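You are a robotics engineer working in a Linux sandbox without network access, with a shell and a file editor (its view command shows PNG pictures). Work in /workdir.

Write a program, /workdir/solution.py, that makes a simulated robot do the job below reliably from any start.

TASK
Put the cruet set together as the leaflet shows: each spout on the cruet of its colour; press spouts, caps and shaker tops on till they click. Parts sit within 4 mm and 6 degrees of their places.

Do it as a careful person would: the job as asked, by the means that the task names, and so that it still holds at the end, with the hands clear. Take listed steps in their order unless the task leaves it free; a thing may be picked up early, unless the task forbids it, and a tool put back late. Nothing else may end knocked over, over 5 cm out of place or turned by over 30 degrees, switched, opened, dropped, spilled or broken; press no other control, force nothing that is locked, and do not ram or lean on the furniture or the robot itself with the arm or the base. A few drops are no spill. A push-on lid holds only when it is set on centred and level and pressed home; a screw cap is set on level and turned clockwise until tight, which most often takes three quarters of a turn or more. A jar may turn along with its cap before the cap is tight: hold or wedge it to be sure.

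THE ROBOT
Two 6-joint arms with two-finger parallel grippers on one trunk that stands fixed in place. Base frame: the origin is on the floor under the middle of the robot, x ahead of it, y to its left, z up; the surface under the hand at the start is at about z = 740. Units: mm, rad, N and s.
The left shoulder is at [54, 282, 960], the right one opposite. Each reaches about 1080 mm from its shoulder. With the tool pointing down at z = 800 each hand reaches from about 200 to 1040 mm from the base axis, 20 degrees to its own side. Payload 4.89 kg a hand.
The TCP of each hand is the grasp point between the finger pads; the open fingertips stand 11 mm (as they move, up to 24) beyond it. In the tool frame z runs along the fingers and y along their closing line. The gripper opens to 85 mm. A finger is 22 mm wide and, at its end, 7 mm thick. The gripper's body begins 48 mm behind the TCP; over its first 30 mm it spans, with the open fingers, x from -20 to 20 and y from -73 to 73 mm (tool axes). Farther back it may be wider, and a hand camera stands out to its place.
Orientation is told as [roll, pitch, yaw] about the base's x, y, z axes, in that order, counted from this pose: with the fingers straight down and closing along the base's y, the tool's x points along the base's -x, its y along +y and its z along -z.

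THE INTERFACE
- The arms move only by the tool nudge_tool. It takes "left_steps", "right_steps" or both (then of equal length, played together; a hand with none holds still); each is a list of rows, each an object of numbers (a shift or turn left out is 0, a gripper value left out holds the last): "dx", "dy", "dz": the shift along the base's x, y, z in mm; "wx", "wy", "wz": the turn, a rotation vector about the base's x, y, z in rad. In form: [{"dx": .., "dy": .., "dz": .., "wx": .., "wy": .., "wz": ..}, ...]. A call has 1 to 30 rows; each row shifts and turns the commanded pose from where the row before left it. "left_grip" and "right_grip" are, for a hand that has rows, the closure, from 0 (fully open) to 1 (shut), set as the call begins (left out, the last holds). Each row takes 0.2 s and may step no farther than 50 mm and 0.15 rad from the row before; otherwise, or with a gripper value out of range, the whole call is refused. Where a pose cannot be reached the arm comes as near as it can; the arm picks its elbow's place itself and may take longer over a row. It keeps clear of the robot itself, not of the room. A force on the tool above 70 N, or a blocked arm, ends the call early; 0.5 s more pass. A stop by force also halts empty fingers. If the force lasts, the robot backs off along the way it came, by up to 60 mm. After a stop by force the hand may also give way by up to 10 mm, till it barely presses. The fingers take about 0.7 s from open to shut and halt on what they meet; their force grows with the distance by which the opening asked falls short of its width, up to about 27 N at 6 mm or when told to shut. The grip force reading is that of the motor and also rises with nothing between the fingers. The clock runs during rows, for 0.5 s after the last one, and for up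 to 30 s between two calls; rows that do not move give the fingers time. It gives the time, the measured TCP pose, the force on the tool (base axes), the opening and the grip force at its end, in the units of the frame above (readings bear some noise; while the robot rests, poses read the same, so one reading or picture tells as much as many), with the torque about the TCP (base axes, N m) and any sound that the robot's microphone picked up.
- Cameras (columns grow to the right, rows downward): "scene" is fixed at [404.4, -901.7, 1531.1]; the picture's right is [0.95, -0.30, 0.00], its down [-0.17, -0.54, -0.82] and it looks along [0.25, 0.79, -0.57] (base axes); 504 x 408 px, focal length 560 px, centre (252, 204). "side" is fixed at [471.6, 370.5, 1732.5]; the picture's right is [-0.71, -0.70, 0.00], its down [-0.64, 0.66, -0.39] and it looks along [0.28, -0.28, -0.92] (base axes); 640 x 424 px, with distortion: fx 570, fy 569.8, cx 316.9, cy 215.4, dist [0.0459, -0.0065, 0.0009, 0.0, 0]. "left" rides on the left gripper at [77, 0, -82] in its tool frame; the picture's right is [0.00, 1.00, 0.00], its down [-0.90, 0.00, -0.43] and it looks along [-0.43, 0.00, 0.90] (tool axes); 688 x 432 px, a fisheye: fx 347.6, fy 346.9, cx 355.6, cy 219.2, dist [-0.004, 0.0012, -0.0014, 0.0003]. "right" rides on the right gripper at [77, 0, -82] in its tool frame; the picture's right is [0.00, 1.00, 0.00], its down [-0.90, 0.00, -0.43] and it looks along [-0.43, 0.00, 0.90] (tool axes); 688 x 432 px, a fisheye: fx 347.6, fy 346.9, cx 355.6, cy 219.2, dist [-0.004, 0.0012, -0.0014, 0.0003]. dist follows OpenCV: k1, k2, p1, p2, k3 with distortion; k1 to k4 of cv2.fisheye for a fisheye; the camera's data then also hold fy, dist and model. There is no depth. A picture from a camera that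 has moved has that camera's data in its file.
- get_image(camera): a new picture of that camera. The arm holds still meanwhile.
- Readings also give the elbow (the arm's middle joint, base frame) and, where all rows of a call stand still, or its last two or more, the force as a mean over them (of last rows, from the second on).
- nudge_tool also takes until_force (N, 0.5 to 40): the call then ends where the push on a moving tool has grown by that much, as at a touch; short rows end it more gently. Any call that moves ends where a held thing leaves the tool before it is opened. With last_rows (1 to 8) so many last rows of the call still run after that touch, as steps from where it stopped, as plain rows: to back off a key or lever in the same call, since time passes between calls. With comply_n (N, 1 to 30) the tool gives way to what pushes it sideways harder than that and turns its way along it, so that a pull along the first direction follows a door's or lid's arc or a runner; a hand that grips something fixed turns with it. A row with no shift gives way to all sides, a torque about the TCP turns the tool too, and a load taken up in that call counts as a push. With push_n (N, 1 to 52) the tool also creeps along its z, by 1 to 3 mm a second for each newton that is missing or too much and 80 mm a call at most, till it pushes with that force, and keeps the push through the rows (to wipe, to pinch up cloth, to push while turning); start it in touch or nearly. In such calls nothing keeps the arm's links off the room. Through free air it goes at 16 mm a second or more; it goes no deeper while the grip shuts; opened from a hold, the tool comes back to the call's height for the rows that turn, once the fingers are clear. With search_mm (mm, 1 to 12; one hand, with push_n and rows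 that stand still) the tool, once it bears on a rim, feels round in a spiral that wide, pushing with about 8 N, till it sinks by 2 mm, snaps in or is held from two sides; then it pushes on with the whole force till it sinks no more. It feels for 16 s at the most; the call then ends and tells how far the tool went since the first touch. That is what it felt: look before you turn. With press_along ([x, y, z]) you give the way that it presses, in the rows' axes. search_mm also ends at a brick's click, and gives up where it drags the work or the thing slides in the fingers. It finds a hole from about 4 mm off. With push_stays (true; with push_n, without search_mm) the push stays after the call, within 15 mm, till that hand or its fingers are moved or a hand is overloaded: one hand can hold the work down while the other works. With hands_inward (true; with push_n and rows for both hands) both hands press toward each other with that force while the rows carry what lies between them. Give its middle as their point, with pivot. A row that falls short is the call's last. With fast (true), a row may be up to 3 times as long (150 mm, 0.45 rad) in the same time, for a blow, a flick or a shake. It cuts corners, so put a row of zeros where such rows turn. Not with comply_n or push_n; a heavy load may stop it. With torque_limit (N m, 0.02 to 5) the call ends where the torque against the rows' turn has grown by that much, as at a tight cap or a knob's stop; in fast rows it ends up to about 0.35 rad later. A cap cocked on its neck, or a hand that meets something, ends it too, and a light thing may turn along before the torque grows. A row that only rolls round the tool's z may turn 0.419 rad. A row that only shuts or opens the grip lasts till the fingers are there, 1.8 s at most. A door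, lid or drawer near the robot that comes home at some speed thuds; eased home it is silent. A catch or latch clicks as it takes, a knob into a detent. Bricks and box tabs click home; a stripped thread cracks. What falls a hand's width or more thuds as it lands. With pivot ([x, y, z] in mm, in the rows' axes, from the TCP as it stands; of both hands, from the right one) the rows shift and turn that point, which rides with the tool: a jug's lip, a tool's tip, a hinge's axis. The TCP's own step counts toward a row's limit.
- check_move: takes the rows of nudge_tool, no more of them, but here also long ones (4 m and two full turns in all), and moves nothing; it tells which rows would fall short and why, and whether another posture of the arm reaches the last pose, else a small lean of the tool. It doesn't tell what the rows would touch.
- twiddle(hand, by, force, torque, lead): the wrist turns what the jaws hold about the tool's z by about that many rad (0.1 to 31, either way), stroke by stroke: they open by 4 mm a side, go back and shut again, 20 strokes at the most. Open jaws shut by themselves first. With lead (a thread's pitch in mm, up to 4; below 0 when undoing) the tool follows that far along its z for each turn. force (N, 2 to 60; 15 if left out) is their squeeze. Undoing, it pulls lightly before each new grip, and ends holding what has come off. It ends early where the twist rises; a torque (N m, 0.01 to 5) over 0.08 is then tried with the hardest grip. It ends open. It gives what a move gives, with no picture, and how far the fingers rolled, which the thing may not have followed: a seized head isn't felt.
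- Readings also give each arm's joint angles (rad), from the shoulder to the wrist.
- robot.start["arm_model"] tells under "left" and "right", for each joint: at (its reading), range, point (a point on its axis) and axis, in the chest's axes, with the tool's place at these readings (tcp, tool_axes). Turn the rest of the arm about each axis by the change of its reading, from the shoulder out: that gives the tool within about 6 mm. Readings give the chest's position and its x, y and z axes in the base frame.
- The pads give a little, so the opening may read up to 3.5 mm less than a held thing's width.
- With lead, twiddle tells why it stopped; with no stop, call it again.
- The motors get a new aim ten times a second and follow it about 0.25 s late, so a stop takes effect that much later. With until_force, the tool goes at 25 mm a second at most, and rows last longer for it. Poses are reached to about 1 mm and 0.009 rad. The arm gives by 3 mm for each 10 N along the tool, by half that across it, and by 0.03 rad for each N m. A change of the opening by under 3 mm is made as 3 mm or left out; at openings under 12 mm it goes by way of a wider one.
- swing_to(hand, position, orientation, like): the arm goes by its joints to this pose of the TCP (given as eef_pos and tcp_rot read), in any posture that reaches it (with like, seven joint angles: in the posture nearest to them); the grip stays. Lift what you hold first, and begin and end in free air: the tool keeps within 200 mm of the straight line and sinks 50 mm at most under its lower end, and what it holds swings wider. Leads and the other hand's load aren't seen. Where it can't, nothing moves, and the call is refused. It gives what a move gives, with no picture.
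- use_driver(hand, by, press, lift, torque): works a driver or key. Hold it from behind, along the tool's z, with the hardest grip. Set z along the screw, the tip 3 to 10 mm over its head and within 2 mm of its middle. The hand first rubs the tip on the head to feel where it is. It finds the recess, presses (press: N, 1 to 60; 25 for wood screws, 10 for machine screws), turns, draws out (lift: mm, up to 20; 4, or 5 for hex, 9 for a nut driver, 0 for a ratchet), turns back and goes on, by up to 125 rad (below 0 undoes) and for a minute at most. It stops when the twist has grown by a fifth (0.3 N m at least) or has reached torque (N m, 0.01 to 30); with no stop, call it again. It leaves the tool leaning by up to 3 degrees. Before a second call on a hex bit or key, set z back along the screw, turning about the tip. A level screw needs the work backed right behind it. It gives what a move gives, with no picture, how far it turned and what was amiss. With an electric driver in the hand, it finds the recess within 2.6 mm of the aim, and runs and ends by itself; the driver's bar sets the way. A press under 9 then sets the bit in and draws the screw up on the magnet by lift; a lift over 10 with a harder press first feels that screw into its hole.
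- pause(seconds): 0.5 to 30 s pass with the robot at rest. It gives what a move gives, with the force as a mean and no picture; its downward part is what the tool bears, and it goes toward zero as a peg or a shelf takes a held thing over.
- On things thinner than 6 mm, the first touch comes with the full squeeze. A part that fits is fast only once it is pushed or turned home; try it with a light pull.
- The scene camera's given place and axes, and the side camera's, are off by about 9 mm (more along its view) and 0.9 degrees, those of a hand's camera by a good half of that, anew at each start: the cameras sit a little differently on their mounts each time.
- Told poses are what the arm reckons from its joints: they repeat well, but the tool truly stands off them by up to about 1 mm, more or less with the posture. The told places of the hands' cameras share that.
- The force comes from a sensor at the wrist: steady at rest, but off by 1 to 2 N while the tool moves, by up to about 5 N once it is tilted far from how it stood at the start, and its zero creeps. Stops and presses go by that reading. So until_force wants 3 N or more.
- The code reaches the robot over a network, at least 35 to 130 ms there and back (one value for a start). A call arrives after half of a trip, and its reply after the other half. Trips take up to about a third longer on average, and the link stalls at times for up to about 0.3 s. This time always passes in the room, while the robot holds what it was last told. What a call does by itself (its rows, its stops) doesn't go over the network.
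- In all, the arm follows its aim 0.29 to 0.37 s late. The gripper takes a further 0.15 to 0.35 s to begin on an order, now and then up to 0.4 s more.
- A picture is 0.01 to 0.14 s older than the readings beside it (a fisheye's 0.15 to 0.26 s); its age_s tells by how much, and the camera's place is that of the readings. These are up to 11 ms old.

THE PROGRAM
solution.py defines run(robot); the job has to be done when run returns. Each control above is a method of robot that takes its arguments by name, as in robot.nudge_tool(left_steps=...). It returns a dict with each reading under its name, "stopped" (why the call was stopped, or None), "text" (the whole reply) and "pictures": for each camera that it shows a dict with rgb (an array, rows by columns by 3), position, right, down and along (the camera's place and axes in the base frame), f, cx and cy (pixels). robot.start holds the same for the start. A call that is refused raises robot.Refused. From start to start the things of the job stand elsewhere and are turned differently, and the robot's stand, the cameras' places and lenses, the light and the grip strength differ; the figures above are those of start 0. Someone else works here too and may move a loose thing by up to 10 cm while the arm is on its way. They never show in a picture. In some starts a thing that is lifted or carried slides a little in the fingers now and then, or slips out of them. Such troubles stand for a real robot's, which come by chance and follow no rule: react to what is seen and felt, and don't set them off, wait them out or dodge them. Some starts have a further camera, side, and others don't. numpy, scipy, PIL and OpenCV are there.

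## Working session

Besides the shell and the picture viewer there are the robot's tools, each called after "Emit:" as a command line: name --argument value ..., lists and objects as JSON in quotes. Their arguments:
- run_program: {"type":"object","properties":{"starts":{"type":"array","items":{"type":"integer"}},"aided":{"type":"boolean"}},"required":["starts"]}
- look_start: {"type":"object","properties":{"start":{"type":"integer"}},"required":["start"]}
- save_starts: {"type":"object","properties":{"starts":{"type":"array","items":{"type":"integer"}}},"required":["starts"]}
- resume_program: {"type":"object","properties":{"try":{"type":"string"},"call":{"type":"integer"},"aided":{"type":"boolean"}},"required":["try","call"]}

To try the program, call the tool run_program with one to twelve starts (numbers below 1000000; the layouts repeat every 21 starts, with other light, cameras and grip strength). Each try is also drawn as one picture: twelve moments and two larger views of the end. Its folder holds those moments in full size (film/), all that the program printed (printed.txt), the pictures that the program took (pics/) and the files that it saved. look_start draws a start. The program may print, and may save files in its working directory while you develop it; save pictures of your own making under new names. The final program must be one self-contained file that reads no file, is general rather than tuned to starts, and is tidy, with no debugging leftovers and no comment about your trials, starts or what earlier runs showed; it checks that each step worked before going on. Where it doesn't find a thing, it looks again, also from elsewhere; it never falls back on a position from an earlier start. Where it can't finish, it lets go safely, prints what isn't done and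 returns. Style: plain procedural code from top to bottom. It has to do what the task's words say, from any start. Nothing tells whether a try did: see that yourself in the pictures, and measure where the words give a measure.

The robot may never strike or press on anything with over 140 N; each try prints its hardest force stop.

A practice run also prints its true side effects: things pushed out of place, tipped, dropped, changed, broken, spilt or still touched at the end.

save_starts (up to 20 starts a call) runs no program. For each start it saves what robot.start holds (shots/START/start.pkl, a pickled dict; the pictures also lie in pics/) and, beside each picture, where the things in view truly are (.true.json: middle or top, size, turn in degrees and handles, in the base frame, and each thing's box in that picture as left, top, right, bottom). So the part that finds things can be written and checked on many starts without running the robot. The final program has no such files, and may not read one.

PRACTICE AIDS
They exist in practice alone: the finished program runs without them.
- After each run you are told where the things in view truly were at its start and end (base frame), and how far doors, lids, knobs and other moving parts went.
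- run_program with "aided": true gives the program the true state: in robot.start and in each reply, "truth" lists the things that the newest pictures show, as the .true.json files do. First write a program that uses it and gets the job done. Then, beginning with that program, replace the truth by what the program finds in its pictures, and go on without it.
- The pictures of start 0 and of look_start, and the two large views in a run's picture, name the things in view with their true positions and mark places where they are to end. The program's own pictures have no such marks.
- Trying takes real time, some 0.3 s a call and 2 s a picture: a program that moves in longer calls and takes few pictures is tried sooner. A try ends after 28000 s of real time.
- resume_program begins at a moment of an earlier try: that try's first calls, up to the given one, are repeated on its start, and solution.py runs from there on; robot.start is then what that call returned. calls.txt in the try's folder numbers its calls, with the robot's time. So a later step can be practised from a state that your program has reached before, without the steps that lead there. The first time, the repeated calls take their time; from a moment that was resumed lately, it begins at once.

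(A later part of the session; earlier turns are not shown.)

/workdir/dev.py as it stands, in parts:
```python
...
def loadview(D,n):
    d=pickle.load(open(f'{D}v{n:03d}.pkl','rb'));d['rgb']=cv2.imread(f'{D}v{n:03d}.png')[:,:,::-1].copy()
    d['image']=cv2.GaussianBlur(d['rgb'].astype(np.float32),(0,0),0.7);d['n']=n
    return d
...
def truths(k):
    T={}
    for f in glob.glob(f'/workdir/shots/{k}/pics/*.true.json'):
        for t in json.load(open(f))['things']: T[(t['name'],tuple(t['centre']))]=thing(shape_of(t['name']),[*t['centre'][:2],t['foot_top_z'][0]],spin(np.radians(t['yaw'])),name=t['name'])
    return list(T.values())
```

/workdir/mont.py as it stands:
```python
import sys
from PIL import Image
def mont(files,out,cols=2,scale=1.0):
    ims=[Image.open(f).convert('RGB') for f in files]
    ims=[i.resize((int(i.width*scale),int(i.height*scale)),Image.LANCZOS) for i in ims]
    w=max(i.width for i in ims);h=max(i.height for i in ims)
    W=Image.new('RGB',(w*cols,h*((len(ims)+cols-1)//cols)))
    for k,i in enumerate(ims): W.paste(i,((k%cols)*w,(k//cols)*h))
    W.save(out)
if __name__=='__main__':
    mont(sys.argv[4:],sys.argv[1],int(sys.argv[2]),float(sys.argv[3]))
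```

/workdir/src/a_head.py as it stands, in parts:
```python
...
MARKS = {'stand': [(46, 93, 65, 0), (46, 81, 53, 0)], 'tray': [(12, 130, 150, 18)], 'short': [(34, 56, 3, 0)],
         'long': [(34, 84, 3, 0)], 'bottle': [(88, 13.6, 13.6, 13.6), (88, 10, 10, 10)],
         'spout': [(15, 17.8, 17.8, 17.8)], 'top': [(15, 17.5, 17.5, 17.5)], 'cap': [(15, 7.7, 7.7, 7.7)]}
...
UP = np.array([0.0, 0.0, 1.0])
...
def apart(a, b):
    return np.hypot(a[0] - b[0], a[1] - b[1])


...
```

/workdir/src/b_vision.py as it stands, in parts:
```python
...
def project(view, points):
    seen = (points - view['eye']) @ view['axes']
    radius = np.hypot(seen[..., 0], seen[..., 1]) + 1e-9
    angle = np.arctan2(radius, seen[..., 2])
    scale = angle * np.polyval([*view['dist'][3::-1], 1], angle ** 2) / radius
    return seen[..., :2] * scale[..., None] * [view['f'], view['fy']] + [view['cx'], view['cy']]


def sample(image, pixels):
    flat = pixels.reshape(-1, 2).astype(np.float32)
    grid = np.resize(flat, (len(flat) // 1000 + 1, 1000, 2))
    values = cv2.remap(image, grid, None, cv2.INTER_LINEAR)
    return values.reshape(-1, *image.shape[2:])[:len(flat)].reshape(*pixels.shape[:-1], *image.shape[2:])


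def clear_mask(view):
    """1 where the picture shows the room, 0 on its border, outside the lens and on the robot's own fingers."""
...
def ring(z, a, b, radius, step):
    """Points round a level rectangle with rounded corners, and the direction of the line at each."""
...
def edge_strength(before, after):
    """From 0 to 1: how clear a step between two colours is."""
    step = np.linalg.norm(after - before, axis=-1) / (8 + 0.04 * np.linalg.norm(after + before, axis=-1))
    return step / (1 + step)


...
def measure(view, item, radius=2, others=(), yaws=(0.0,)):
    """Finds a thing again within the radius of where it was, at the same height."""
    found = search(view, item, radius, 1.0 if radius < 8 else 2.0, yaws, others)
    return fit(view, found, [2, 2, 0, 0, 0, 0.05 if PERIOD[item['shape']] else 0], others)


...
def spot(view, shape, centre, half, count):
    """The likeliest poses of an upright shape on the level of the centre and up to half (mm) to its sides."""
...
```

Emit:
run_program --starts '[1,4,5,6,9,10,11,12,13,15]' --aided true

```text
start 1: the program ran to its end; ended at 45 s after 23 calls; force stops 0; side effects: none; picture: runs/008_start1/film.png
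truly, at the start (base frame, mm): marble cruet stand middle [443.0, 574.0, 763.0], turned -137.0 degrees; short divider middle [475.0, 875.0, 761.0], turned -97.0 degrees; short divider middle [529.0, 868.0, 761.0], turned -97.0 degrees; long divider middle [584.0, 861.0, 761.0], turned -97.0 degrees; brown soy cruet middle [511.0, 378.0, 788.0], turned -85.0 degrees; blue vinegar cruet middle [535.0, 311.0, 788.0], turned 102.0 degrees; yellow patis cruet middle [538.0, 211.0, 788.0], turned 121.0 degrees; red ketchup cruet middle [431.0, 371.0, 788.0], turned -85.0 degrees; square salt shaker middle [439.0, 291.0, 788.0], turned -85.0 degrees; square pepper shaker middle [409.0, 214.0, 788.0], turned 123.0 degrees; brown cruet spout middle [337.0, 253.0, 760.0], turned -85.0 degrees; white spout cap middle [378.0, 964.0, 752.0], turned -97.0 degrees; blue cruet spout middle [326.0, 368.0, 760.0], turned -85.0 degrees; white spout cap middle [371.0, 914.0, 752.0], turned -97.0 degrees; yellow cruet spout middle [342.0, 195.0, 760.0], turned -85.0 degrees; white spout cap middle [365.0, 865.0, 752.0], turned -97.0 degrees
truly, at the end (base frame, mm): marble cruet stand middle [443.0, 574.0, 763.0], turned -137.0 degrees; short divider middle [475.0, 875.0, 761.0], turned -97.0 degrees; short divider middle [529.0, 868.0, 761.0], turned -97.0 degrees; long divider middle [584.0, 861.0, 761.0], turned -97.0 degrees; brown soy cruet middle [511.0, 378.0, 788.0], turned -85.0 degrees; blue vinegar cruet middle [535.0, 311.0, 788.0], turned 102.0 degrees; yellow patis cruet middle [538.0, 211.0, 788.0], turned 121.0 degrees; red ketchup cruet middle [431.0, 371.0, 788.0], turned -85.0 degrees; square salt shaker middle [439.0, 291.0, 788.0], turned -85.0 degrees; square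 pepper shaker middle [409.0, 214.0, 788.0], turned 123.0 degrees; brown cruet spout middle [337.0, 253.0, 760.0], turned -85.0 degrees; white spout cap middle [378.0, 964.0, 752.0], turned -97.0 degrees; blue cruet spout middle [326.0, 368.0, 760.0], turned -85.0 degrees; white spout cap middle [371.0, 914.0, 752.0], turned -97.0 degrees; yellow cruet spout middle [342.0, 195.0, 760.0], turned -85.0 degrees; white spout cap middle [365.0, 865.0, 752.0], turned -97.0 degrees
0.13717990953552375

start 4: the program ran to its end; ended at 45 s after 23 calls; force stops 0; side effects: none; picture: runs/008_start4/film.png
truly, at the start (base frame, mm): marble cruet stand middle [430.0, 514.0, 763.0], turned -46.0 degrees; short divider middle [456.0, 825.0, 761.0], turned -78.0 degrees; short divider middle [510.0, 836.0, 761.0], turned -78.0 degrees; long divider middle [563.0, 847.0, 761.0], turned -78.0 degrees; brown soy cruet middle [540.0, 315.0, 788.0], turned -88.0 degrees; blue vinegar cruet middle [535.0, 221.0, 788.0], turned 165.0 degrees; yellow patis cruet middle [547.0, 156.0, 788.0], turned -88.0 degrees; red ketchup cruet middle [460.0, 312.0, 788.0], turned -88.0 degrees; square salt shaker middle [463.0, 232.0, 788.0], turned -88.0 degrees; square pepper shaker middle [467.0, 152.0, 788.0], turned -88.0 degrees; brown cruet spout middle [381.0, 204.0, 760.0], turned 86.0 degrees; white spout cap middle [335.0, 875.0, 752.0], turned -78.0 degrees; blue cruet spout middle [355.0, 315.0, 760.0], turned -88.0 degrees; white spout cap middle [345.0, 827.0, 752.0], turned -78.0 degrees; yellow cruet spout middle [362.0, 141.0, 760.0], turned -88.0 degrees; white spout cap middle [355.0, 778.0, 752.0], turned -78.0 degrees
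truly, at the end (base frame, mm): marble cruet stand middle [430.0, 514.0, 763.0], turned -46.0 degrees; short divider middle [456.0, 825.0, 761.0], turned -78.0 degrees; short divider middle [510.0, 836.0, 761.0], turned -78.0 degrees; long divider middle [563.0, 847.0, 761.0], turned -78.0 degrees; brown soy cruet middle [540.0, 315.0, 788.0], turned -88.0 degrees; blue vinegar cruet middle [535.0, 221.0, 788.0], turned 165.0 degrees; yellow patis cruet middle [547.0, 156.0, 788.0], turned -88.0 degrees; red ketchup cruet middle [460.0, 312.0, 788.0], turned -88.0 degrees; square salt shaker middle [463.0, 232.0, 788.0], turned -88.0 degrees; square pepper shaker middle [467.0, 152.0, 788.0], turned -88.0 degrees; brown cruet spout middle [381.0, 204.0, 760.0], turned 86.0 degrees; white spout cap middle [335.0, 875.0, 752.0], turned -78.0 degrees; blue cruet spout middle [355.0, 315.0, 760.0], turned -88.0 degrees; white spout cap middle [345.0, 827.0, 752.0], turned -78.0 degrees; yellow cruet spout middle [362.0, 141.0, 760.0], turned -88.0 degrees; white spout cap middle [355.0, 778.0, 752.0], turned -78.0 degrees
0.16396571328939916

start 5: the program ran to its end; ended at 44 s after 23 calls; force stops 0; side effects: none; picture: runs/008_start5/film.png
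truly, at the start (base frame, mm): marble cruet stand middle [839.0, 172.0, 763.0], turned 164.0 degrees; short divider middle [1020.0, 394.0, 761.0], turned -133.0 degrees; short divider middle [1060.0, 357.0, 761.0], turned -133.0 degrees; long divider middle [1101.0, 320.0, 761.0], turned -133.0 degrees; brown soy cruet middle [739.0, -9.0, 788.0], turned -135.0 degrees; blue vinegar cruet middle [682.0, -65.0, 788.0], turned -135.0 degrees; yellow patis cruet middle [625.0, -121.0, 788.0], turned -135.0 degrees; red ketchup cruet middle [682.0, 48.0, 788.0], turned -135.0 degrees; square salt shaker middle [620.0, -17.0, 788.0], turned 51.0 degrees; square pepper shaker middle [569.0, -65.0, 788.0], turned -135.0 degrees; brown cruet spout middle [465.0, 28.0, 760.0], turned 128.0 degrees; white spout cap middle [992.0, 523.0, 752.0], turned -133.0 degrees; blue cruet spout middle [613.0, 127.0, 760.0], turned -135.0 degrees; white spout cap middle [958.0, 486.0, 752.0], turned -133.0 degrees; yellow cruet spout middle [516.0, -27.0, 760.0], turned 120.0 degrees; white spout cap middle [924.0, 449.0, 752.0], turned -133.0 degrees
truly, at the end (base frame, mm): marble cruet stand middle [839.0, 172.0, 763.0], turned 164.0 degrees; short divider middle [1020.0, 394.0, 761.0], turned -133.0 degrees; short divider middle [1060.0, 357.0, 761.0], turned -133.0 degrees; long divider middle [1101.0, 320.0, 761.0], turned -133.0 degrees; brown soy cruet middle [739.0, -9.0, 788.0], turned -135.0 degrees; blue vinegar cruet middle [682.0, -65.0, 788.0], turned -135.0 degrees; yellow patis cruet middle [625.0, -121.0, 788.0], turned -135.0 degrees; red ketchup cruet middle [682.0, 48.0, 788.0], turned -135.0 degrees; square salt shaker middle [620.0, -17.0, 788.0], turned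 51.0 degrees; square pepper shaker middle [569.0, -65.0, 788.0], turned -135.0 degrees; brown cruet spout middle [465.0, 28.0, 760.0], turned 128.0 degrees; white spout cap middle [992.0, 523.0, 752.0], turned -133.0 degrees; blue cruet spout middle [613.0, 127.0, 760.0], turned -135.0 degrees; white spout cap middle [958.0, 486.0, 752.0], turned -133.0 degrees; yellow cruet spout middle [516.0, -27.0, 760.0], turned 120.0 degrees; white spout cap middle [924.0, 449.0, 752.0], turned -133.0 degrees
0.151571402460065

start 6: the program ran to its end; ended at 42 s after 23 calls; force stops 0; side effects: none; picture: runs/008_start6/film.png
truly, at the start (base frame, mm): marble cruet stand middle [863.0, 18.0, 763.0], turned -137.0 degrees; short divider middle [1028.0, 252.0, 761.0], turned -138.0 degrees; short divider middle [1065.0, 212.0, 761.0], turned -138.0 degrees; long divider middle [1102.0, 171.0, 761.0], turned -138.0 degrees; brown soy cruet middle [757.0, -156.0, 788.0], turned -135.0 degrees; blue vinegar cruet middle [700.0, -212.0, 788.0], turned -135.0 degrees; yellow patis cruet middle [643.0, -269.0, 788.0], turned -135.0 degrees; red ketchup cruet middle [700.0, -99.0, 788.0], turned -135.0 degrees; square salt shaker middle [626.0, -114.0, 788.0], turned 134.0 degrees; square pepper shaker middle [587.0, -212.0, 788.0], turned -135.0 degrees; brown cruet spout middle [486.0, -105.0, 760.0], turned -170.0 degrees; white spout cap middle [1011.0, 383.0, 752.0], turned -138.0 degrees; blue cruet spout middle [631.0, -20.0, 760.0], turned -135.0 degrees; white spout cap middle [974.0, 349.0, 752.0], turned -138.0 degrees; yellow cruet spout middle [571.0, -49.0, 760.0], turned -56.0 degrees; white spout cap middle [937.0, 316.0, 752.0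], turned -138.0 degrees
truly, at the end (base frame, mm): marble cruet stand middle [863.0, 18.0, 763.0], turned -137.0 degrees; short divider middle [1028.0, 252.0, 761.0], turned -138.0 degrees; short divider middle [1065.0, 212.0, 761.0], turned -138.0 degrees; long divider middle [1102.0, 171.0, 761.0], turned -138.0 degrees; brown soy cruet middle [757.0, -156.0, 788.0], turned -135.0 degrees; blue vinegar cruet middle [700.0, -212.0, 788.0], turned -135.0 degrees; yellow patis cruet middle [643.0, -269.0, 788.0], turned -135.0 degrees; red ketchup cruet middle [700.0, -99.0, 788.0], turned -135.0 degrees; square salt shaker middle [626.0, -114.0, 788.0], turned 134.0 degrees; square pepper shaker middle [587.0, -212.0, 788.0], turned -135.0 degrees; brown cruet spout middle [486.0, -105.0, 760.0], turned -170.0 degrees; white spout cap middle [1011.0, 383.0, 752.0], turned -138.0 degrees; blue cruet spout middle [631.0, -20.0, 760.0], turned -135.0 degrees; white spout cap middle [974.0, 349.0, 752.0], turned -138.0 degrees; yellow cruet spout middle [571.0, -49.0, 760.0], turned -56.0 degrees; white spout cap middle [937.0, 316.0, 752.0], turned -138.0 degrees
0.1256132537242578

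start 9: the program ran to its end; ended at 45 s after 23 calls; force stops 0; side effects: none; picture: runs/008_start9/film.png
truly, at the start (base frame, mm): marble cruet stand middle [824.0, -20.0, 763.0], turned -64.0 degrees; short divider middle [1023.0, 247.0, 761.0], turned -138.0 degrees; short divider middle [1060.0, 206.0, 761.0], turned -138.0 degrees; long divider middle [1097.0, 165.0, 761.0], turned -138.0 degrees; brown soy cruet middle [692.0, -171.0, 788.0], turned -131.0 degrees; blue vinegar cruet middle [639.0, -231.0, 788.0], turned -131.0 degrees; yellow patis cruet middle [587.0, -292.0, 788.0], turned -131.0 degrees; red ketchup cruet middle [631.0, -119.0, 788.0], turned -131.0 degrees; square salt shaker middle [579.0, -179.0, 788.0], turned -131.0 degrees; square pepper shaker middle [526.0, -240.0, 788.0], turned -131.0 degrees; brown cruet spout middle [480.0, -132.0, 760.0], turned -131.0 degrees; white spout cap middle [1006.0, 377.0, 752.0], turned -138.0 degrees; blue cruet spout middle [556.0, -45.0, 760.0], turned -131.0 degrees; white spout cap middle [969.0, 344.0, 752.0], turned -138.0 degrees; yellow cruet spout middle [426.0, -180.0, 760.0], turned -36.0 degrees; white spout cap middle [932.0, 310.0, 752.0], turned -138.0 degrees
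truly, at the end (base frame, mm): marble cruet stand middle [824.0, -20.0, 763.0], turned -64.0 degrees; short divider middle [1023.0, 247.0, 761.0], turned -138.0 degrees; short divider middle [1060.0, 206.0, 761.0], turned -138.0 degrees; long divider middle [1097.0, 165.0, 761.0], turned -138.0 degrees; brown soy cruet middle [692.0, -171.0, 788.0], turned -131.0 degrees; blue vinegar cruet middle [639.0, -231.0, 788.0], turned -131.0 degrees; yellow patis cruet middle [587.0, -292.0, 788.0], turned -131.0 degrees; red ketchup cruet middle [631.0, -119.0, 788.0], turned -131.0 degrees; square salt shaker middle [579.0, -179.0, 788.0], turned -131.0 degrees; square pepper shaker middle [526.0, -240.0, 788.0], turned -131.0 degrees; brown cruet spout middle [480.0, -132.0, 760.0], turned -131.0 degrees; white spout cap middle [1006.0, 377.0, 752.0], turned -138.0 degrees; blue cruet spout middle [556.0, -45.0, 760.0], turned -131.0 degrees; white spout cap middle [969.0, 344.0, 752.0], turned -138.0 degrees; yellow cruet spout middle [426.0, -180.0, 760.0], turned -36.0 degrees; white spout cap middle [932.0, 310.0, 752.0], turned -138.0 degrees
0.13111333151495957

start 10: the program ran to its end; ended at 42 s after 23 calls; force stops 0; side effects: none; picture: runs/008_start10/film.png
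truly, at the start (base frame, mm): marble cruet stand middle [733.0, 73.0, 763.0], turned -152.0 degrees; short divider middle [991.0, 239.0, 761.0], turned -136.0 degrees; short divider middle [1029.0, 199.0, 761.0], turned -136.0 degrees; long divider middle [1068.0, 160.0, 761.0], turned -136.0 degrees; brown soy cruet middle [663.0, -151.0, 788.0], turned -136.0 degrees; blue vinegar cruet middle [606.0, -207.0, 788.0], turned -136.0 degrees; yellow patis cruet middle [549.0, -263.0, 788.0], turned -136.0 degrees; red ketchup cruet middle [607.0, -94.0, 788.0], turned -136.0 degrees; square salt shaker middle [572.0, -152.0, 788.0], turned 144.0 degrees; square pepper shaker middle [493.0, -206.0, 788.0], turned -136.0 degrees; brown cruet spout middle [456.0, -95.0, 760.0], turned -136.0 degrees; white spout cap middle [970.0, 369.0, 752.0], turned -136.0 degrees; blue cruet spout middle [539.0, -14.0, 760.0], turned -136.0 degrees; white spout cap middle [934.0, 334.0, 752.0], turned -136.0 degrees; yellow cruet spout middle [395.0, -130.0, 760.0], turned -134.0 degrees; white spout cap middle [898.0, 299.0, 752.0], turned -136.0 degrees
truly, at the end (base frame, mm): marble cruet stand middle [733.0, 73.0, 763.0], turned -152.0 degrees; short divider middle [991.0, 239.0, 761.0], turned -136.0 degrees; short divider middle [1029.0, 199.0, 761.0], turned -136.0 degrees; long divider middle [1068.0, 160.0, 761.0], turned -136.0 degrees; brown soy cruet middle [663.0, -151.0, 788.0], turned -136.0 degrees; blue vinegar cruet middle [606.0, -207.0, 788.0], turned -136.0 degrees; yellow patis cruet middle [549.0, -263.0, 788.0], turned -136.0 degrees; red ketchup cruet middle [607.0, -94.0, 788.0], turned -136.0 degrees; square salt shaker middle [572.0, -152.0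, 788.0], turned 144.0 degrees; square pepper shaker middle [493.0, -206.0, 788.0], turned -136.0 degrees; brown cruet spout middle [456.0, -95.0, 760.0], turned -136.0 degrees; white spout cap middle [970.0, 369.0, 752.0], turned -136.0 degrees; blue cruet spout middle [539.0, -14.0, 760.0], turned -136.0 degrees; white spout cap middle [934.0, 334.0, 752.0], turned -136.0 degrees; yellow cruet spout middle [395.0, -130.0, 760.0], turned -134.0 degrees; white spout cap middle [898.0, 299.0, 752.0], turned -136.0 degrees
0.15157762303609745

start 11: the program ran to its end; ended at 44 s after 23 calls; force stops 0; side effects: none; picture: runs/008_start11/film.png
truly, at the start (base frame, mm): marble cruet stand middle [778.0, 175.0, 763.0], turned -30.0 degrees; short divider middle [1034.0, 376.0, 761.0], turned -133.0 degrees; short divider middle [1074.0, 339.0, 761.0], turned -133.0 degrees; long divider middle [1115.0, 301.0, 761.0], turned -133.0 degrees; brown soy cruet middle [731.0, -47.0, 788.0], turned -128.0 degrees; blue vinegar cruet middle [663.0, -101.0, 788.0], turned 42.0 degrees; yellow patis cruet middle [633.0, -174.0, 788.0], turned -128.0 degrees; red ketchup cruet middle [668.0, 2.0, 788.0], turned -128.0 degrees; square salt shaker middle [594.0, -47.0, 788.0], turned 14.0 degrees; square pepper shaker middle [570.0, -124.0, 788.0], turned -128.0 degrees; brown cruet spout middle [518.0, -20.0, 760.0], turned -128.0 degrees; white spout cap middle [1005.0, 504.0, 752.0], turned -133.0 degrees; blue cruet spout middle [590.0, 72.0, 760.0], turned -128.0 degrees; white spout cap middle [971.0, 467.0, 752.0], turned -133.0 degrees; yellow cruet spout middle [497.0, -101.0, 760.0], turned -2.0 degrees; white spout cap middle [937.0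, 431.0, 752.0], turned -133.0 degrees
truly, at the end (base frame, mm): marble cruet stand middle [778.0, 175.0, 763.0], turned -30.0 degrees; short divider middle [1034.0, 376.0, 761.0], turned -133.0 degrees; short divider middle [1074.0, 339.0, 761.0], turned -133.0 degrees; long divider middle [1115.0, 301.0, 761.0], turned -133.0 degrees; brown soy cruet middle [731.0, -47.0, 788.0], turned -128.0 degrees; blue vinegar cruet middle [663.0, -101.0, 788.0], turned 42.0 degrees; yellow patis cruet middle [633.0, -174.0, 788.0], turned -128.0 degrees; red ketchup cruet middle [668.0, 2.0, 788.0], turned -128.0 degrees; square salt shaker middle [594.0, -47.0, 788.0], turned 14.0 degrees; square pepper shaker middle [570.0, -124.0, 788.0], turned -128.0 degrees; brown cruet spout middle [518.0, -20.0, 760.0], turned -128.0 degrees; white spout cap middle [1005.0, 504.0, 752.0], turned -133.0 degrees; blue cruet spout middle [590.0, 72.0, 760.0], turned -128.0 degrees; white spout cap middle [971.0, 467.0, 752.0], turned -133.0 degrees; yellow cruet spout middle [497.0, -101.0, 760.0], turned -2.0 degrees; white spout cap middle [937.0, 431.0, 752.0], turned -133.0 degrees
0.1302008299956497

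start 12: the program ran to its end; ended at 45 s after 23 calls; force stops 0; side effects: none; picture: runs/008_start12/film.png
truly, at the start (base frame, mm): marble cruet stand middle [764.0, 96.0, 763.0], turned -139.0 degrees; short divider middle [997.0, 276.0, 761.0], turned -137.0 degrees; short divider middle [1034.0, 236.0, 761.0], turned -137.0 degrees; long divider middle [1071.0, 195.0, 761.0], turned -137.0 degrees; brown soy cruet middle [718.0, -127.0, 788.0], turned -136.0 degrees; blue vinegar cruet middle [660.0, -162.0, 788.0], turned 138.0 degrees; yellow patis cruet middle [603.0, -238.0, 788.0], turned -136.0 degrees; red ketchup cruet middle [663.0, -69.0, 788.0], turned -136.0 degrees; square salt shaker middle [605.0, -125.0, 788.0], turned -136.0 degrees; square pepper shaker middle [489.0, -135.0, 788.0], turned 138.0 degrees; brown cruet spout middle [512.0, -69.0, 760.0], turned -136.0 degrees; white spout cap middle [979.0, 406.0, 752.0], turned -137.0 degrees; blue cruet spout middle [596.0, 11.0, 760.0], turned -136.0 degrees; white spout cap middle [942.0, 373.0, 752.0], turned -137.0 degrees; yellow cruet spout middle [442.0, -86.0, 760.0], turned -80.0 degrees; white spout cap middle [905.0, 339.0, 752.0], turned -137.0 degrees
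truly, at the end (base frame, mm): marble cruet stand middle [764.0, 96.0, 763.0], turned -139.0 degrees; short divider middle [997.0, 276.0, 761.0], turned -137.0 degrees; short divider middle [1034.0, 236.0, 761.0], turned -137.0 degrees; long divider middle [1071.0, 195.0, 761.0], turned -137.0 degrees; brown soy cruet middle [718.0, -127.0, 788.0], turned -136.0 degrees; blue vinegar cruet middle [660.0, -162.0, 788.0], turned 138.0 degrees; yellow patis cruet middle [603.0, -238.0, 788.0], turned -136.0 degrees; red ketchup cruet middle [663.0, -69.0, 788.0], turned -136.0 degrees; square salt shaker middle [605.0, -125.0, 788.0], turned -136.0 degrees; square pepper shaker middle [489.0, -135.0, 788.0], turned 138.0 degrees; brown cruet spout middle [512.0, -69.0, 760.0], turned -136.0 degrees; white spout cap middle [979.0, 406.0, 752.0], turned -137.0 degrees; blue cruet spout middle [596.0, 11.0, 760.0], turned -136.0 degrees; white spout cap middle [942.0, 373.0, 752.0], turned -137.0 degrees; yellow cruet spout middle [442.0, -86.0, 760.0], turned -80.0 degrees; white spout cap middle [905.0, 339.0, 752.0], turned -137.0 degrees
0.15425295296452113

start 13: the program ran to its end; ended at 45 s after 23 calls; force stops 0; side effects: none; picture: runs/008_start13/film.png
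truly, at the start (base frame, mm): marble cruet stand middle [548.0, 509.0, 763.0], turned 175.0 degrees; short divider middle [511.0, 822.0, 761.0], turned -97.0 degrees; short divider middle [566.0, 815.0, 761.0], turned -97.0 degrees; long divider middle [620.0, 808.0, 761.0], turned -97.0 degrees; brown soy cruet middle [573.0, 312.0, 788.0], turned -92.0 degrees; blue vinegar cruet middle [571.0, 232.0, 788.0], turned -92.0 degrees; yellow patis cruet middle [568.0, 152.0, 788.0], turned -92.0 degrees; red ketchup cruet middle [493.0, 314.0, 788.0], turned -92.0 degrees; square salt shaker middle [491.0, 234.0, 788.0], turned -92.0 degrees; square pepper shaker middle [498.0, 151.0, 788.0], turned -161.0 degrees; brown cruet spout middle [385.0, 209.0, 760.0], turned -92.0 degrees; white spout cap middle [414.0, 910.0, 752.0], turned -97.0 degrees; blue cruet spout middle [389.0, 325.0, 760.0], turned -92.0 degrees; white spout cap middle [407.0, 860.0, 752.0], turned -97.0 degrees; yellow cruet spout middle [365.0, 145.0, 760.0], turned 33.0 degrees; white spout cap middle [401.0, 811.0, 752.0], turned -97.0 degrees
truly, at the end (base frame, mm): marble cruet stand middle [548.0, 509.0, 763.0], turned 175.0 degrees; short divider middle [511.0, 822.0, 761.0], turned -97.0 degrees; short divider middle [566.0, 815.0, 761.0], turned -97.0 degrees; long divider middle [620.0, 808.0, 761.0], turned -97.0 degrees; brown soy cruet middle [573.0, 312.0, 788.0], turned -92.0 degrees; blue vinegar cruet middle [571.0, 232.0, 788.0], turned -92.0 degrees; yellow patis cruet middle [568.0, 152.0, 788.0], turned -92.0 degrees; red ketchup cruet middle [493.0, 314.0, 788.0], turned -92.0 degrees; square salt shaker middle [491.0, 234.0, 788.0], turned -92.0 degrees; square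 pepper shaker middle [498.0, 151.0, 788.0], turned -161.0 degrees; brown cruet spout middle [385.0, 209.0, 760.0], turned -92.0 degrees; white spout cap middle [414.0, 910.0, 752.0], turned -97.0 degrees; blue cruet spout middle [389.0, 325.0, 760.0], turned -92.0 degrees; white spout cap middle [407.0, 860.0, 752.0], turned -97.0 degrees; yellow cruet spout middle [365.0, 145.0, 760.0], turned 33.0 degrees; white spout cap middle [401.0, 811.0, 752.0], turned -97.0 degrees
0.1623856304146588

start 15: the program ran to its end; ended at 43 s after 23 calls; force stops 0; side effects: none; picture: runs/008_start15/film.png
truly, at the start (base frame, mm): marble cruet stand middle [787.0, -67.0, 763.0], turned 146.0 degrees; short divider middle [959.0, 182.0, 761.0], turned -157.0 degrees; short divider middle [981.0, 131.0, 761.0], turned -157.0 degrees; long divider middle [1003.0, 81.0, 761.0], turned -157.0 degrees; brown soy cruet middle [689.0, -219.0, 788.0], turned -134.0 degrees; blue vinegar cruet middle [633.0, -277.0, 788.0], turned -134.0 degrees; yellow patis cruet middle [594.0, -342.0, 788.0], turned -134.0 degrees; red ketchup cruet middle [631.0, -164.0, 788.0], turned -134.0 degrees; square salt shaker middle [576.0, -221.0, 788.0], turned -134.0 degrees; square pepper shaker middle [518.0, -261.0, 788.0], turned 132.0 degrees; brown cruet spout middle [480.0, -169.0, 760.0], turned -134.0 degrees; white spout cap middle [985.0, 311.0, 752.0], turned -157.0 degrees; blue cruet spout middle [561.0, -86.0, 760.0], turned -134.0 degrees; white spout cap middle [939.0, 291.0, 752.0], turned -157.0 degrees; yellow cruet spout middle [440.0, -211.0, 760.0], turned -134.0 degrees; white spout cap middle [893.0, 271.0, 752.0], turned -157.0 degrees
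truly, at the end (base frame, mm): marble cruet stand middle [787.0, -67.0, 763.0], turned 146.0 degrees; short divider middle [959.0, 182.0, 761.0], turned -157.0 degrees; short divider middle [981.0, 131.0, 761.0], turned -157.0 degrees; long divider middle [1003.0, 81.0, 761.0], turned -157.0 degrees; brown soy cruet middle [689.0, -219.0, 788.0], turned -134.0 degrees; blue vinegar cruet middle [633.0, -277.0, 788.0], turned -134.0 degrees; yellow patis cruet middle [594.0, -342.0, 788.0], turned -134.0 degrees; red ketchup cruet middle [631.0, -164.0, 788.0], turned -134.0 degrees; square salt shaker middle [576.0, -221.0, 788.0], turned -134.0 degrees; square pepper shaker middle [518.0, -261.0, 788.0], turned 132.0 degrees; brown cruet spout middle [480.0, -169.0, 760.0], turned -134.0 degrees; white spout cap middle [985.0, 311.0, 752.0], turned -157.0 degrees; blue cruet spout middle [561.0, -86.0, 760.0], turned -134.0 degrees; white spout cap middle [939.0, 291.0, 752.0], turned -157.0 degrees; yellow cruet spout middle [440.0, -211.0, 760.0], turned -134.0 degrees; white spout cap middle [893.0, 271.0, 752.0], turned -157.0 degrees
0.13712816175618142
```

```bash
cd /workdir
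for k in 1 4 5 6 9 10 11 12 13 15; do echo == $k; grep -e mount -e TRAY runs/008_start$k/log.txt; grep "^tray" runs/008_start$k/log.txt | sort -k10 -r | sed -e 's/.*score //' -e 's/ n [0-9]*//' | sort -r | head -4 | tr '\n' ' '; echo; grep "^stand" runs/008_start$k/log.txt | sed -e 's/.*score //' -e 's/ n.*//' | tr '\n' ' '; grep -c "out of reach" runs/008_start$k/log.txt; done; python3 mont.py v/a.png 4 0.62 $(for k in 1 6 9 10 12 13; do for n in 07 08 10 11; do echo runs/008_start$k/v0$n.png; done; done)
```

```text
== 1
mount [4.21 6.21 8.96] [-0.11 -0.12  0.27] stand [442.6  573.91 739.83] yaw 43.00 tilt 0.0 score 0.48 n 584 0.13717990953552375
TRAY tray [474.87 879.87 739.83] yaw 82.40 tilt 0.0 score 0.34 n 554
TRAY tray [417.33 286.11 739.83] yaw 95.37 tilt 0.0 score 0.38 n 454
0.38 [ 81.58 101.53  95.43] 0.34 [95.23 99.04 96.4 ] 0.29 [149.11 143.99 131.48] 0.28 [99.84 95.62 84.83] 
0.48 0.24 0.25 0.19 0
== 4
mount [0.74 4.59 5.76] [-0.12  0.02  0.2 ] stand [429.71 513.51 739.63] yaw 133.64 tilt 0.0 score 0.42 n 584 0.16396571328939916
TRAY tray [441.17 227.84 739.63] yaw 92.32 tilt 0.0 score 0.40 n 546
TRAY tray [455.39 823.51 739.63] yaw 101.87 tilt 0.0 score 0.41 n 665
0.41 [153.24 156.74 157.31] 0.40 [96.9  90.25 80.81] 0.40 [129.06 146.82 150.17] 0.26 [188.47 158.53 126.31] 
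0.42 0.18 0.22 0.17 0
== 5
mount [-1.33 -2.8   2.69] [-0.63  0.45 -0.57] stand [838.28 171.65 740.04] yaw 164.49 tilt 0.0 score 0.45 n 661 0.151571402460065
TRAY tray [1022.4   397.66  740.04] yaw 48.14 tilt 0.0 score 0.39 n 609
TRAY tray [609.5    2.71 740.04] yaw 44.75 tilt 0.0 score 0.40 n 519
0.40 [ 79.6  105.86 113.02] 0.39 [136.08 148.66 161.27] 0.35 [65.54 64.88 62.76] 0.34 [155.46 138.58 117.61] 
0.45 0.23 0.24 0.19 0
== 6
mount [2.87 6.08 7.5 ] [ 0.2   0.3  -0.48] stand [862.12  17.25 739.8 ] yaw 43.04 tilt 0.0 score 0.47 n 693 0.1256132537242578
TRAY tray [1025.7   251.28  739.8 ] yaw 42.04 tilt 0.0 score 0.42 n 549
TRAY tray [ 628.62 -145.64  739.8 ] yaw 45.02 tilt 0.0 score 0.38 n 696
0.42 [175.19 178.38 186.  ] 0.38 [116.07 138.02 148.32] 0.37 [105.74  98.53  91.55] 0.26 [195.16 162.01 133.53] 
0.47 0.25 0.16 0.23 0
== 9
mount [ -1.02  -2.32 -11.96] [-0.23  0.46 -0.18] stand [824.89 -18.24 739.64] yaw 115.75 tilt 0.0 score 0.47 n 762 0.13111333151495957
TRAY tray [584.75 291.12 739.64] yaw 135.03 tilt 0.0 score 0.45 n 462
TRAY tray [ 562.46 -166.98  739.64] yaw 49.30 tilt 0.0 score 0.41 n 695
0.45 [77.83 75.07 69.66] 0.43 [88.53 87.73 85.65] 0.41 [ 98.6  117.99 115.17] 0.32 [108.62 132.35 117.96] 
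0.47 0.19 0.25 0.23 0
== 10
mount [-4.21 -3.87 -3.09] [ 0.01  0.57 -0.39] stand [733.52  73.5  740.39] yaw 28.43 tilt 0.0 score 0.47 n 661 0.15157762303609745
TRAY tray [991.82 244.62 740.39] yaw 45.16 tilt 0.0 score 0.36 n 585
TRAY tray [555.99 332.39 740.39] yaw 135.40 tilt 0.0 score 0.43 n 453
0.43 [93.01 88.66 79.79] 0.36 [93.86 92.67 87.06] 0.36 [79.   89.94 83.64] 0.27 [86.42 66.68 45.97] 
0.47 0.22 0.21 0.18 0
== 11
mount [ 2.3  -4.48 -0.88] [-0.07 -0.33 -0.55] stand [777.7  175.61 739.83] yaw 150.53 tilt 0.0 score 0.47 n 687 0.1302008299956497
TRAY tray [1032.44  379.1   739.83] yaw 47.51 tilt 0.0 score 0.39 n 575
TRAY tray [601.35 -49.75 739.83] yaw 52.36 tilt 0.0 score 0.44 n 580
0.44 [ 82.91 109.43 100.33] 0.39 [114.82 124.94 134.24] 0.38 [91.54 96.18 96.95] 0.29 [142.88 138.23 130.99] 
0.47 0.20 0.29 0.19 0
== 12
mount [2.25 3.79 3.14] [ 0.64 -0.04 -0.19] stand [763.8   95.98 740.19] yaw 41.24 tilt 0.0 score 0.47 n 584 0.15425295296452113
TRAY tray [587.03 363.09 740.19] yaw 135.48 tilt 0.0 score 0.45 n 459
TRAY tray [ 593.55 -113.51  740.19] yaw 43.56 tilt 0.0 score 0.39 n 633
0.45 [115.48 110.98 107.69] 0.40 [123.05 122.85 123.8 ] 0.39 [191.7  166.42 136.04] 0.39 [102.38 135.89 129.02] 
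0.47 0.25 0.22 0.17 0
== 13
mount [  1.27   6.13 -11.9 ] [ 0.59  0.16 -0.08] stand [547.57 509.42 739.98] yaw 175.16 tilt 0.0 score 0.39 n 553 0.1623856304146588
TRAY tray [519.64 820.93 739.98] yaw 82.85 tilt 0.0 score 0.42 n 574
TRAY tray [470.46 232.45 739.98] yaw 88.09 tilt 0.0 score 0.43 n 493
0.43 [136.43 156.67 150.94] 0.42 [231.09 224.13 221.54] 0.29 [235.12 212.7  195.11] 0.28 [244.1  203.1  160.37] 
0.39 0.19 0.17 0.25 0
== 15
mount [ 1.63 -1.63  3.94] [-0.41  0.1  -0.2 ] stand [786.51 -66.96 739.35] yaw 145.68 tilt 0.0 score 0.41 n 667 0.13712816175618142
TRAY tray [569.93 275.03 739.35] yaw 135.23 tilt 0.0 score 0.47 n 436
TRAY tray [ 560.07 -209.06  739.35] yaw 46.15 tilt 0.0 score 0.41 n 695
0.47 [111.64 110.14 101.95] 0.41 [100.57 128.87 129.33] 0.39 [168.55 173.24 173.08] 0.29 [94.24 74.97 58.72] 
0.41 0.25 0.22 0.21 0
```

View /workdir/v/a.png

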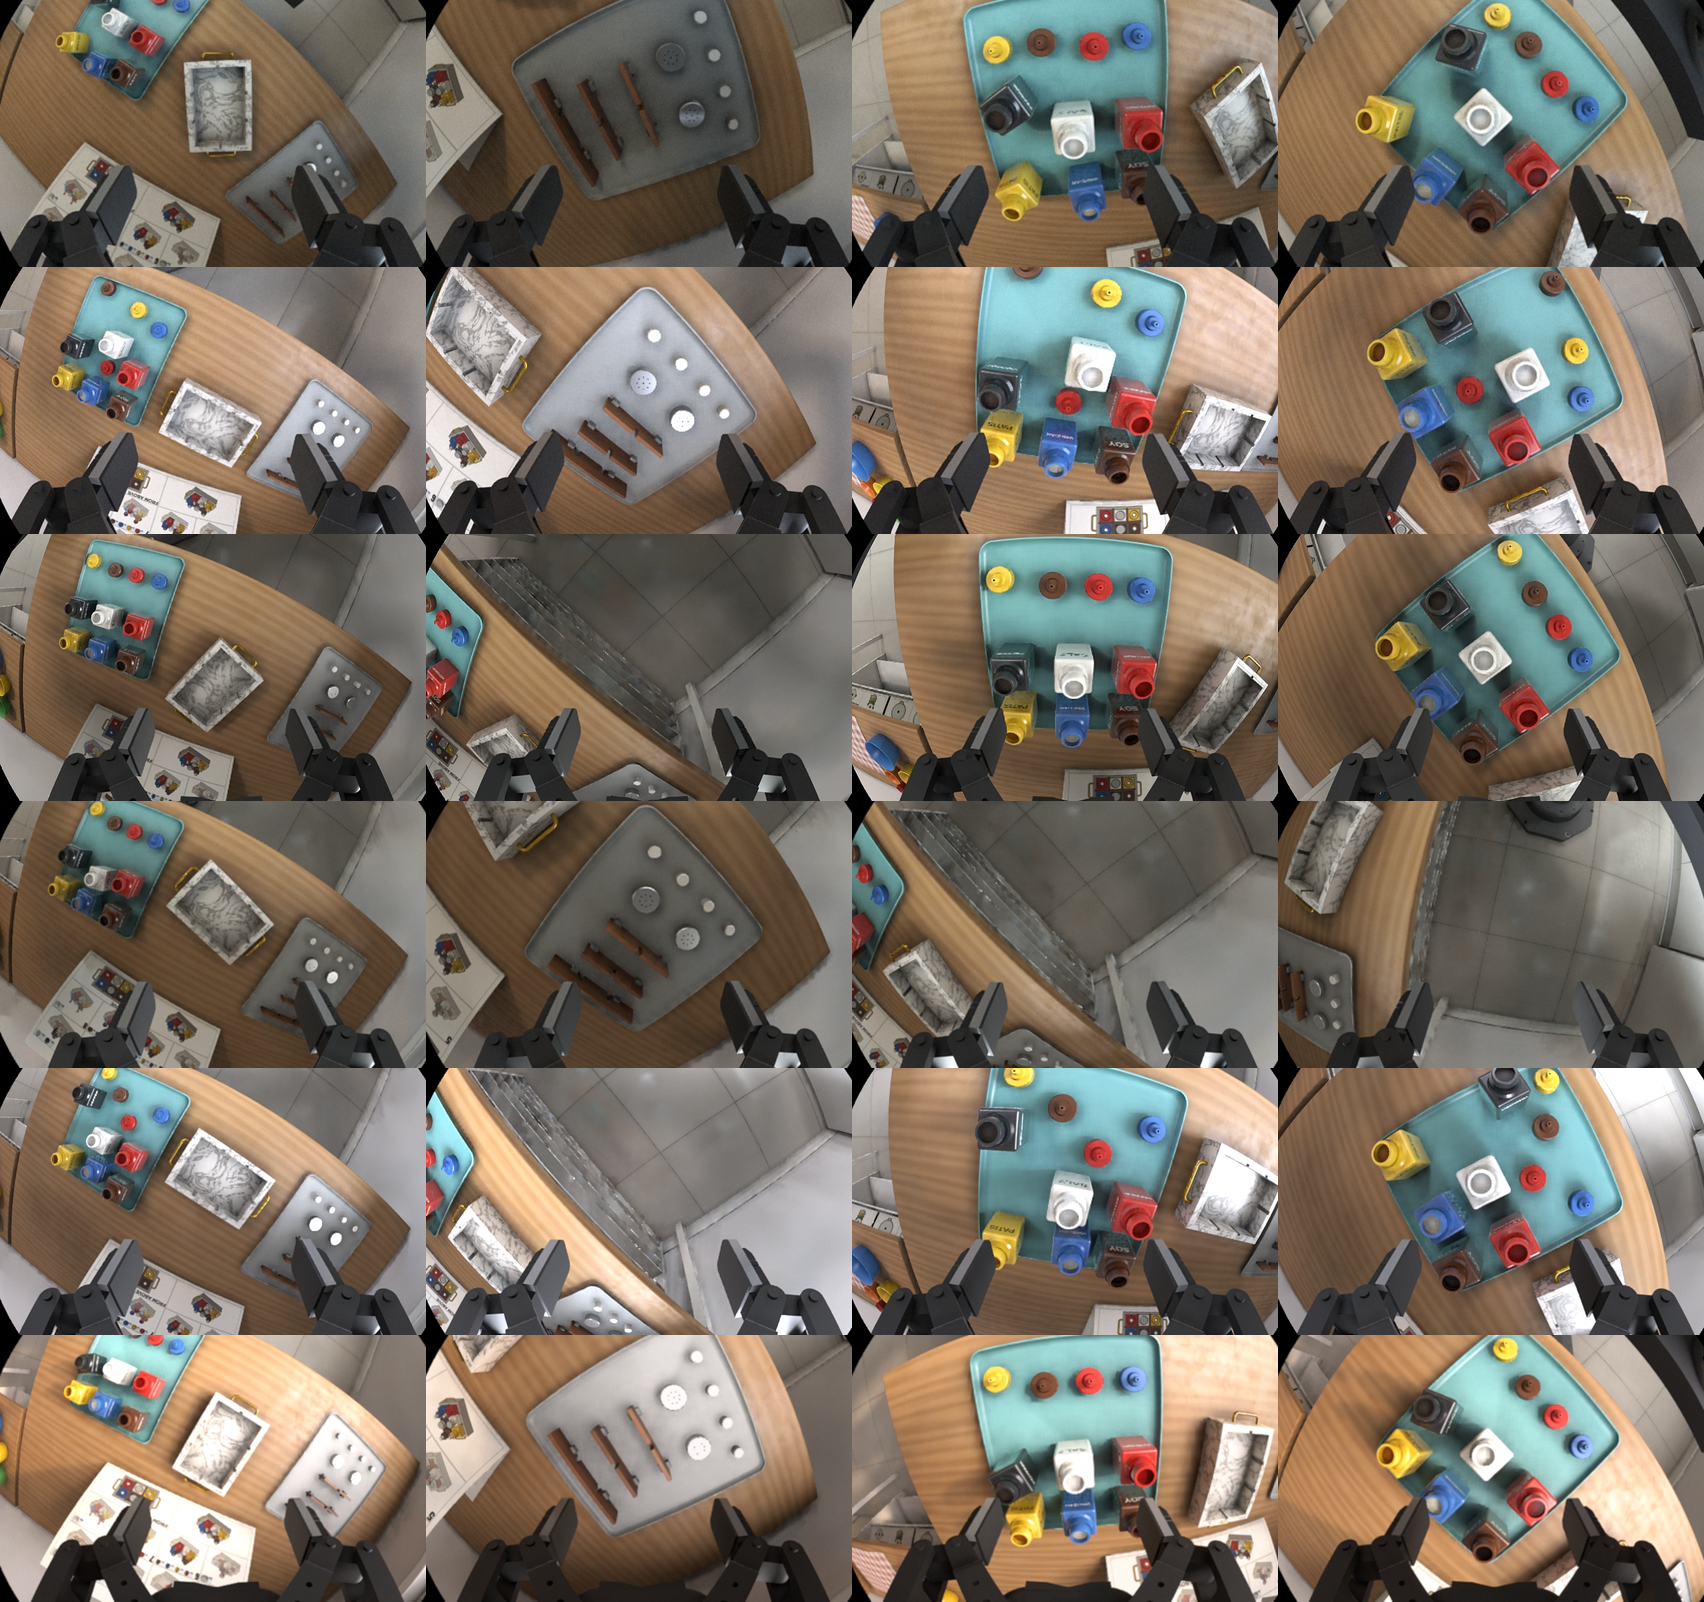

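```bash
cd /workdir; cat >> src/b_vision.py <<'E'


def all_round(view, item):
    """How clearly most of a thing's first mark parts two colours. A single long edge of the room scores little."""
    points, ways = ring(*MARKS[item['shape']][0], 5)
    outward = np.cross(ways, UP)
    inside, outside = (project(view, item['place'] + (points + k * outward) @ item['axes'].T) for k in (-7, 7))
    clear = sample(clear_mask(view), inside) * sample(clear_mask(view), outside) > 0.99
    strength = edge_strength(sample(view['image'], inside), sample(view['image'], outside))
    return float(np.percentile(strength[clear], 25)) if clear.mean() > 0.5 else 0.0
E
cat > /tmp/t.py <<'E'
import sys,time; sys.path.insert(0,'/workdir')
from dev import *
for k in (1,4,5,6,9,10,11,12,13,15):
    D=f'/workdir/runs/008_start{k}/'; T=truths(k); st=[t for t in T if t['shape']=='stand'][0]
    v=loadview(D,7)
    cs=[measure(v,c,8,yaws=(-.02,0,.02)) for c in spot(v,'tray',st['place'],420,8)]
    cs=sorted(cs,key=lambda c:-c['score']-all_round(v,c))
    print(k,[(c['place'][:2].round().astype(int).tolist(),round(c['score'],2),round(all_round(v,c),2)) for c in cs[:5]])
    v=loadview(D,1)
    print('    stand',[(int(apart(c['place'],st['place'])),round(all_round(v,c),2)) for c in spot(v,'stand',st['place'],330,4)])
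E
python3 /tmp/t.py
```

```text
1 [([417, 286], 0.38, 0.69), ([475, 880], 0.34, 0.6), ([816, 676], 0.29, 0.65), ([86, 649], 0.28, 0.62), ([451, 500], 0.19, 0.34)]
    stand [(10, 0.85), (23, 0.47), (45, 0.53), (292, 0.49)]
4 [([441, 228], 0.4, 0.73), ([455, 823], 0.41, 0.7), ([109, 574], 0.4, 0.63), ([511, 521], 0.24, 0.36), ([369, 509], 0.26, 0.32)]
    stand [(9, 0.83), (232, 0.6), (32, 0.58), (208, 0.39)]
5 [([610, 3], 0.4, 0.74), ([613, 488], 0.38, 0.62), ([1020, 394], 0.4, 0.59), ([768, 245], 0.34, 0.52), ([982, 461], 0.31, 0.37)]
    stand [(2, 0.82), (34, 0.63), (35, 0.54), (245, 0.18)]
6 [([628, -146], 0.39, 0.75), ([1026, 251], 0.42, 0.59), ([573, -91], 0.26, 0.59), ([770, 107], 0.25, 0.45), ([875, 0], 0.23, 0.38)]
    stand [(9, 0.75), (31, 0.6), (253, 0.47), (69, 0.51)]
9 [([563, -167], 0.42, 0.73), ([585, 291], 0.45, 0.66), ([1021, 248], 0.43, 0.66), ([493, -107], 0.32, 0.67), ([980, 293], 0.29, 0.6)]
    stand [(5, 0.83), (340, 0.65), (212, 0.56), (296, 0.69)]
10 [([556, 333], 0.43, 0.64), ([539, -135], 0.36, 0.67), ([993, 246], 0.37, 0.59), ([927, 311], 0.25, 0.33), ([696, 75], 0.26, 0.29)]
    stand [(5, 0.84), (249, 0.57), (29, 0.5), (304, 0.58)]
11 [([601, -50], 0.44, 0.72), ([1076, -51], 0.3, 0.69), ([1032, 379], 0.39, 0.58), ([591, 467], 0.38, 0.59), ([977, 431], 0.29, 0.51)]
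    stand [(5, 0.82), (28, 0.53), (108, 0.41), (30, 0.65)]
12 [([586, 364], 0.47, 0.68), ([592, -112], 0.41, 0.72), ([736, 143], 0.38, 0.72), ([994, 279], 0.4, 0.63), ([546, -64], 0.27, 0.65)]
    stand [(0, 0.85), (40, 0.7), (53, 0.4), (224, 0.51)]
13 [([470, 232], 0.43, 0.76), ([514, 827], 0.37, 0.52), ([441, 822], 0.29, 0.51), ([574, 512], 0.24, 0.4), ([811, 595], 0.2, 0.42)]
    stand [(2, 0.81), (240, 0.37), (217, 0.12), (202, 0.07)]
15 [([560, -209], 0.4, 0.72), ([963, 175], 0.39, 0.71), ([778, -156], 0.29, 0.73), ([508, -156], 0.28, 0.53), ([829, -81], 0.2, 0.33)]
    stand [(2, 0.85), (34, 0.52), (46, 0.52), (315, 0.66)]
```

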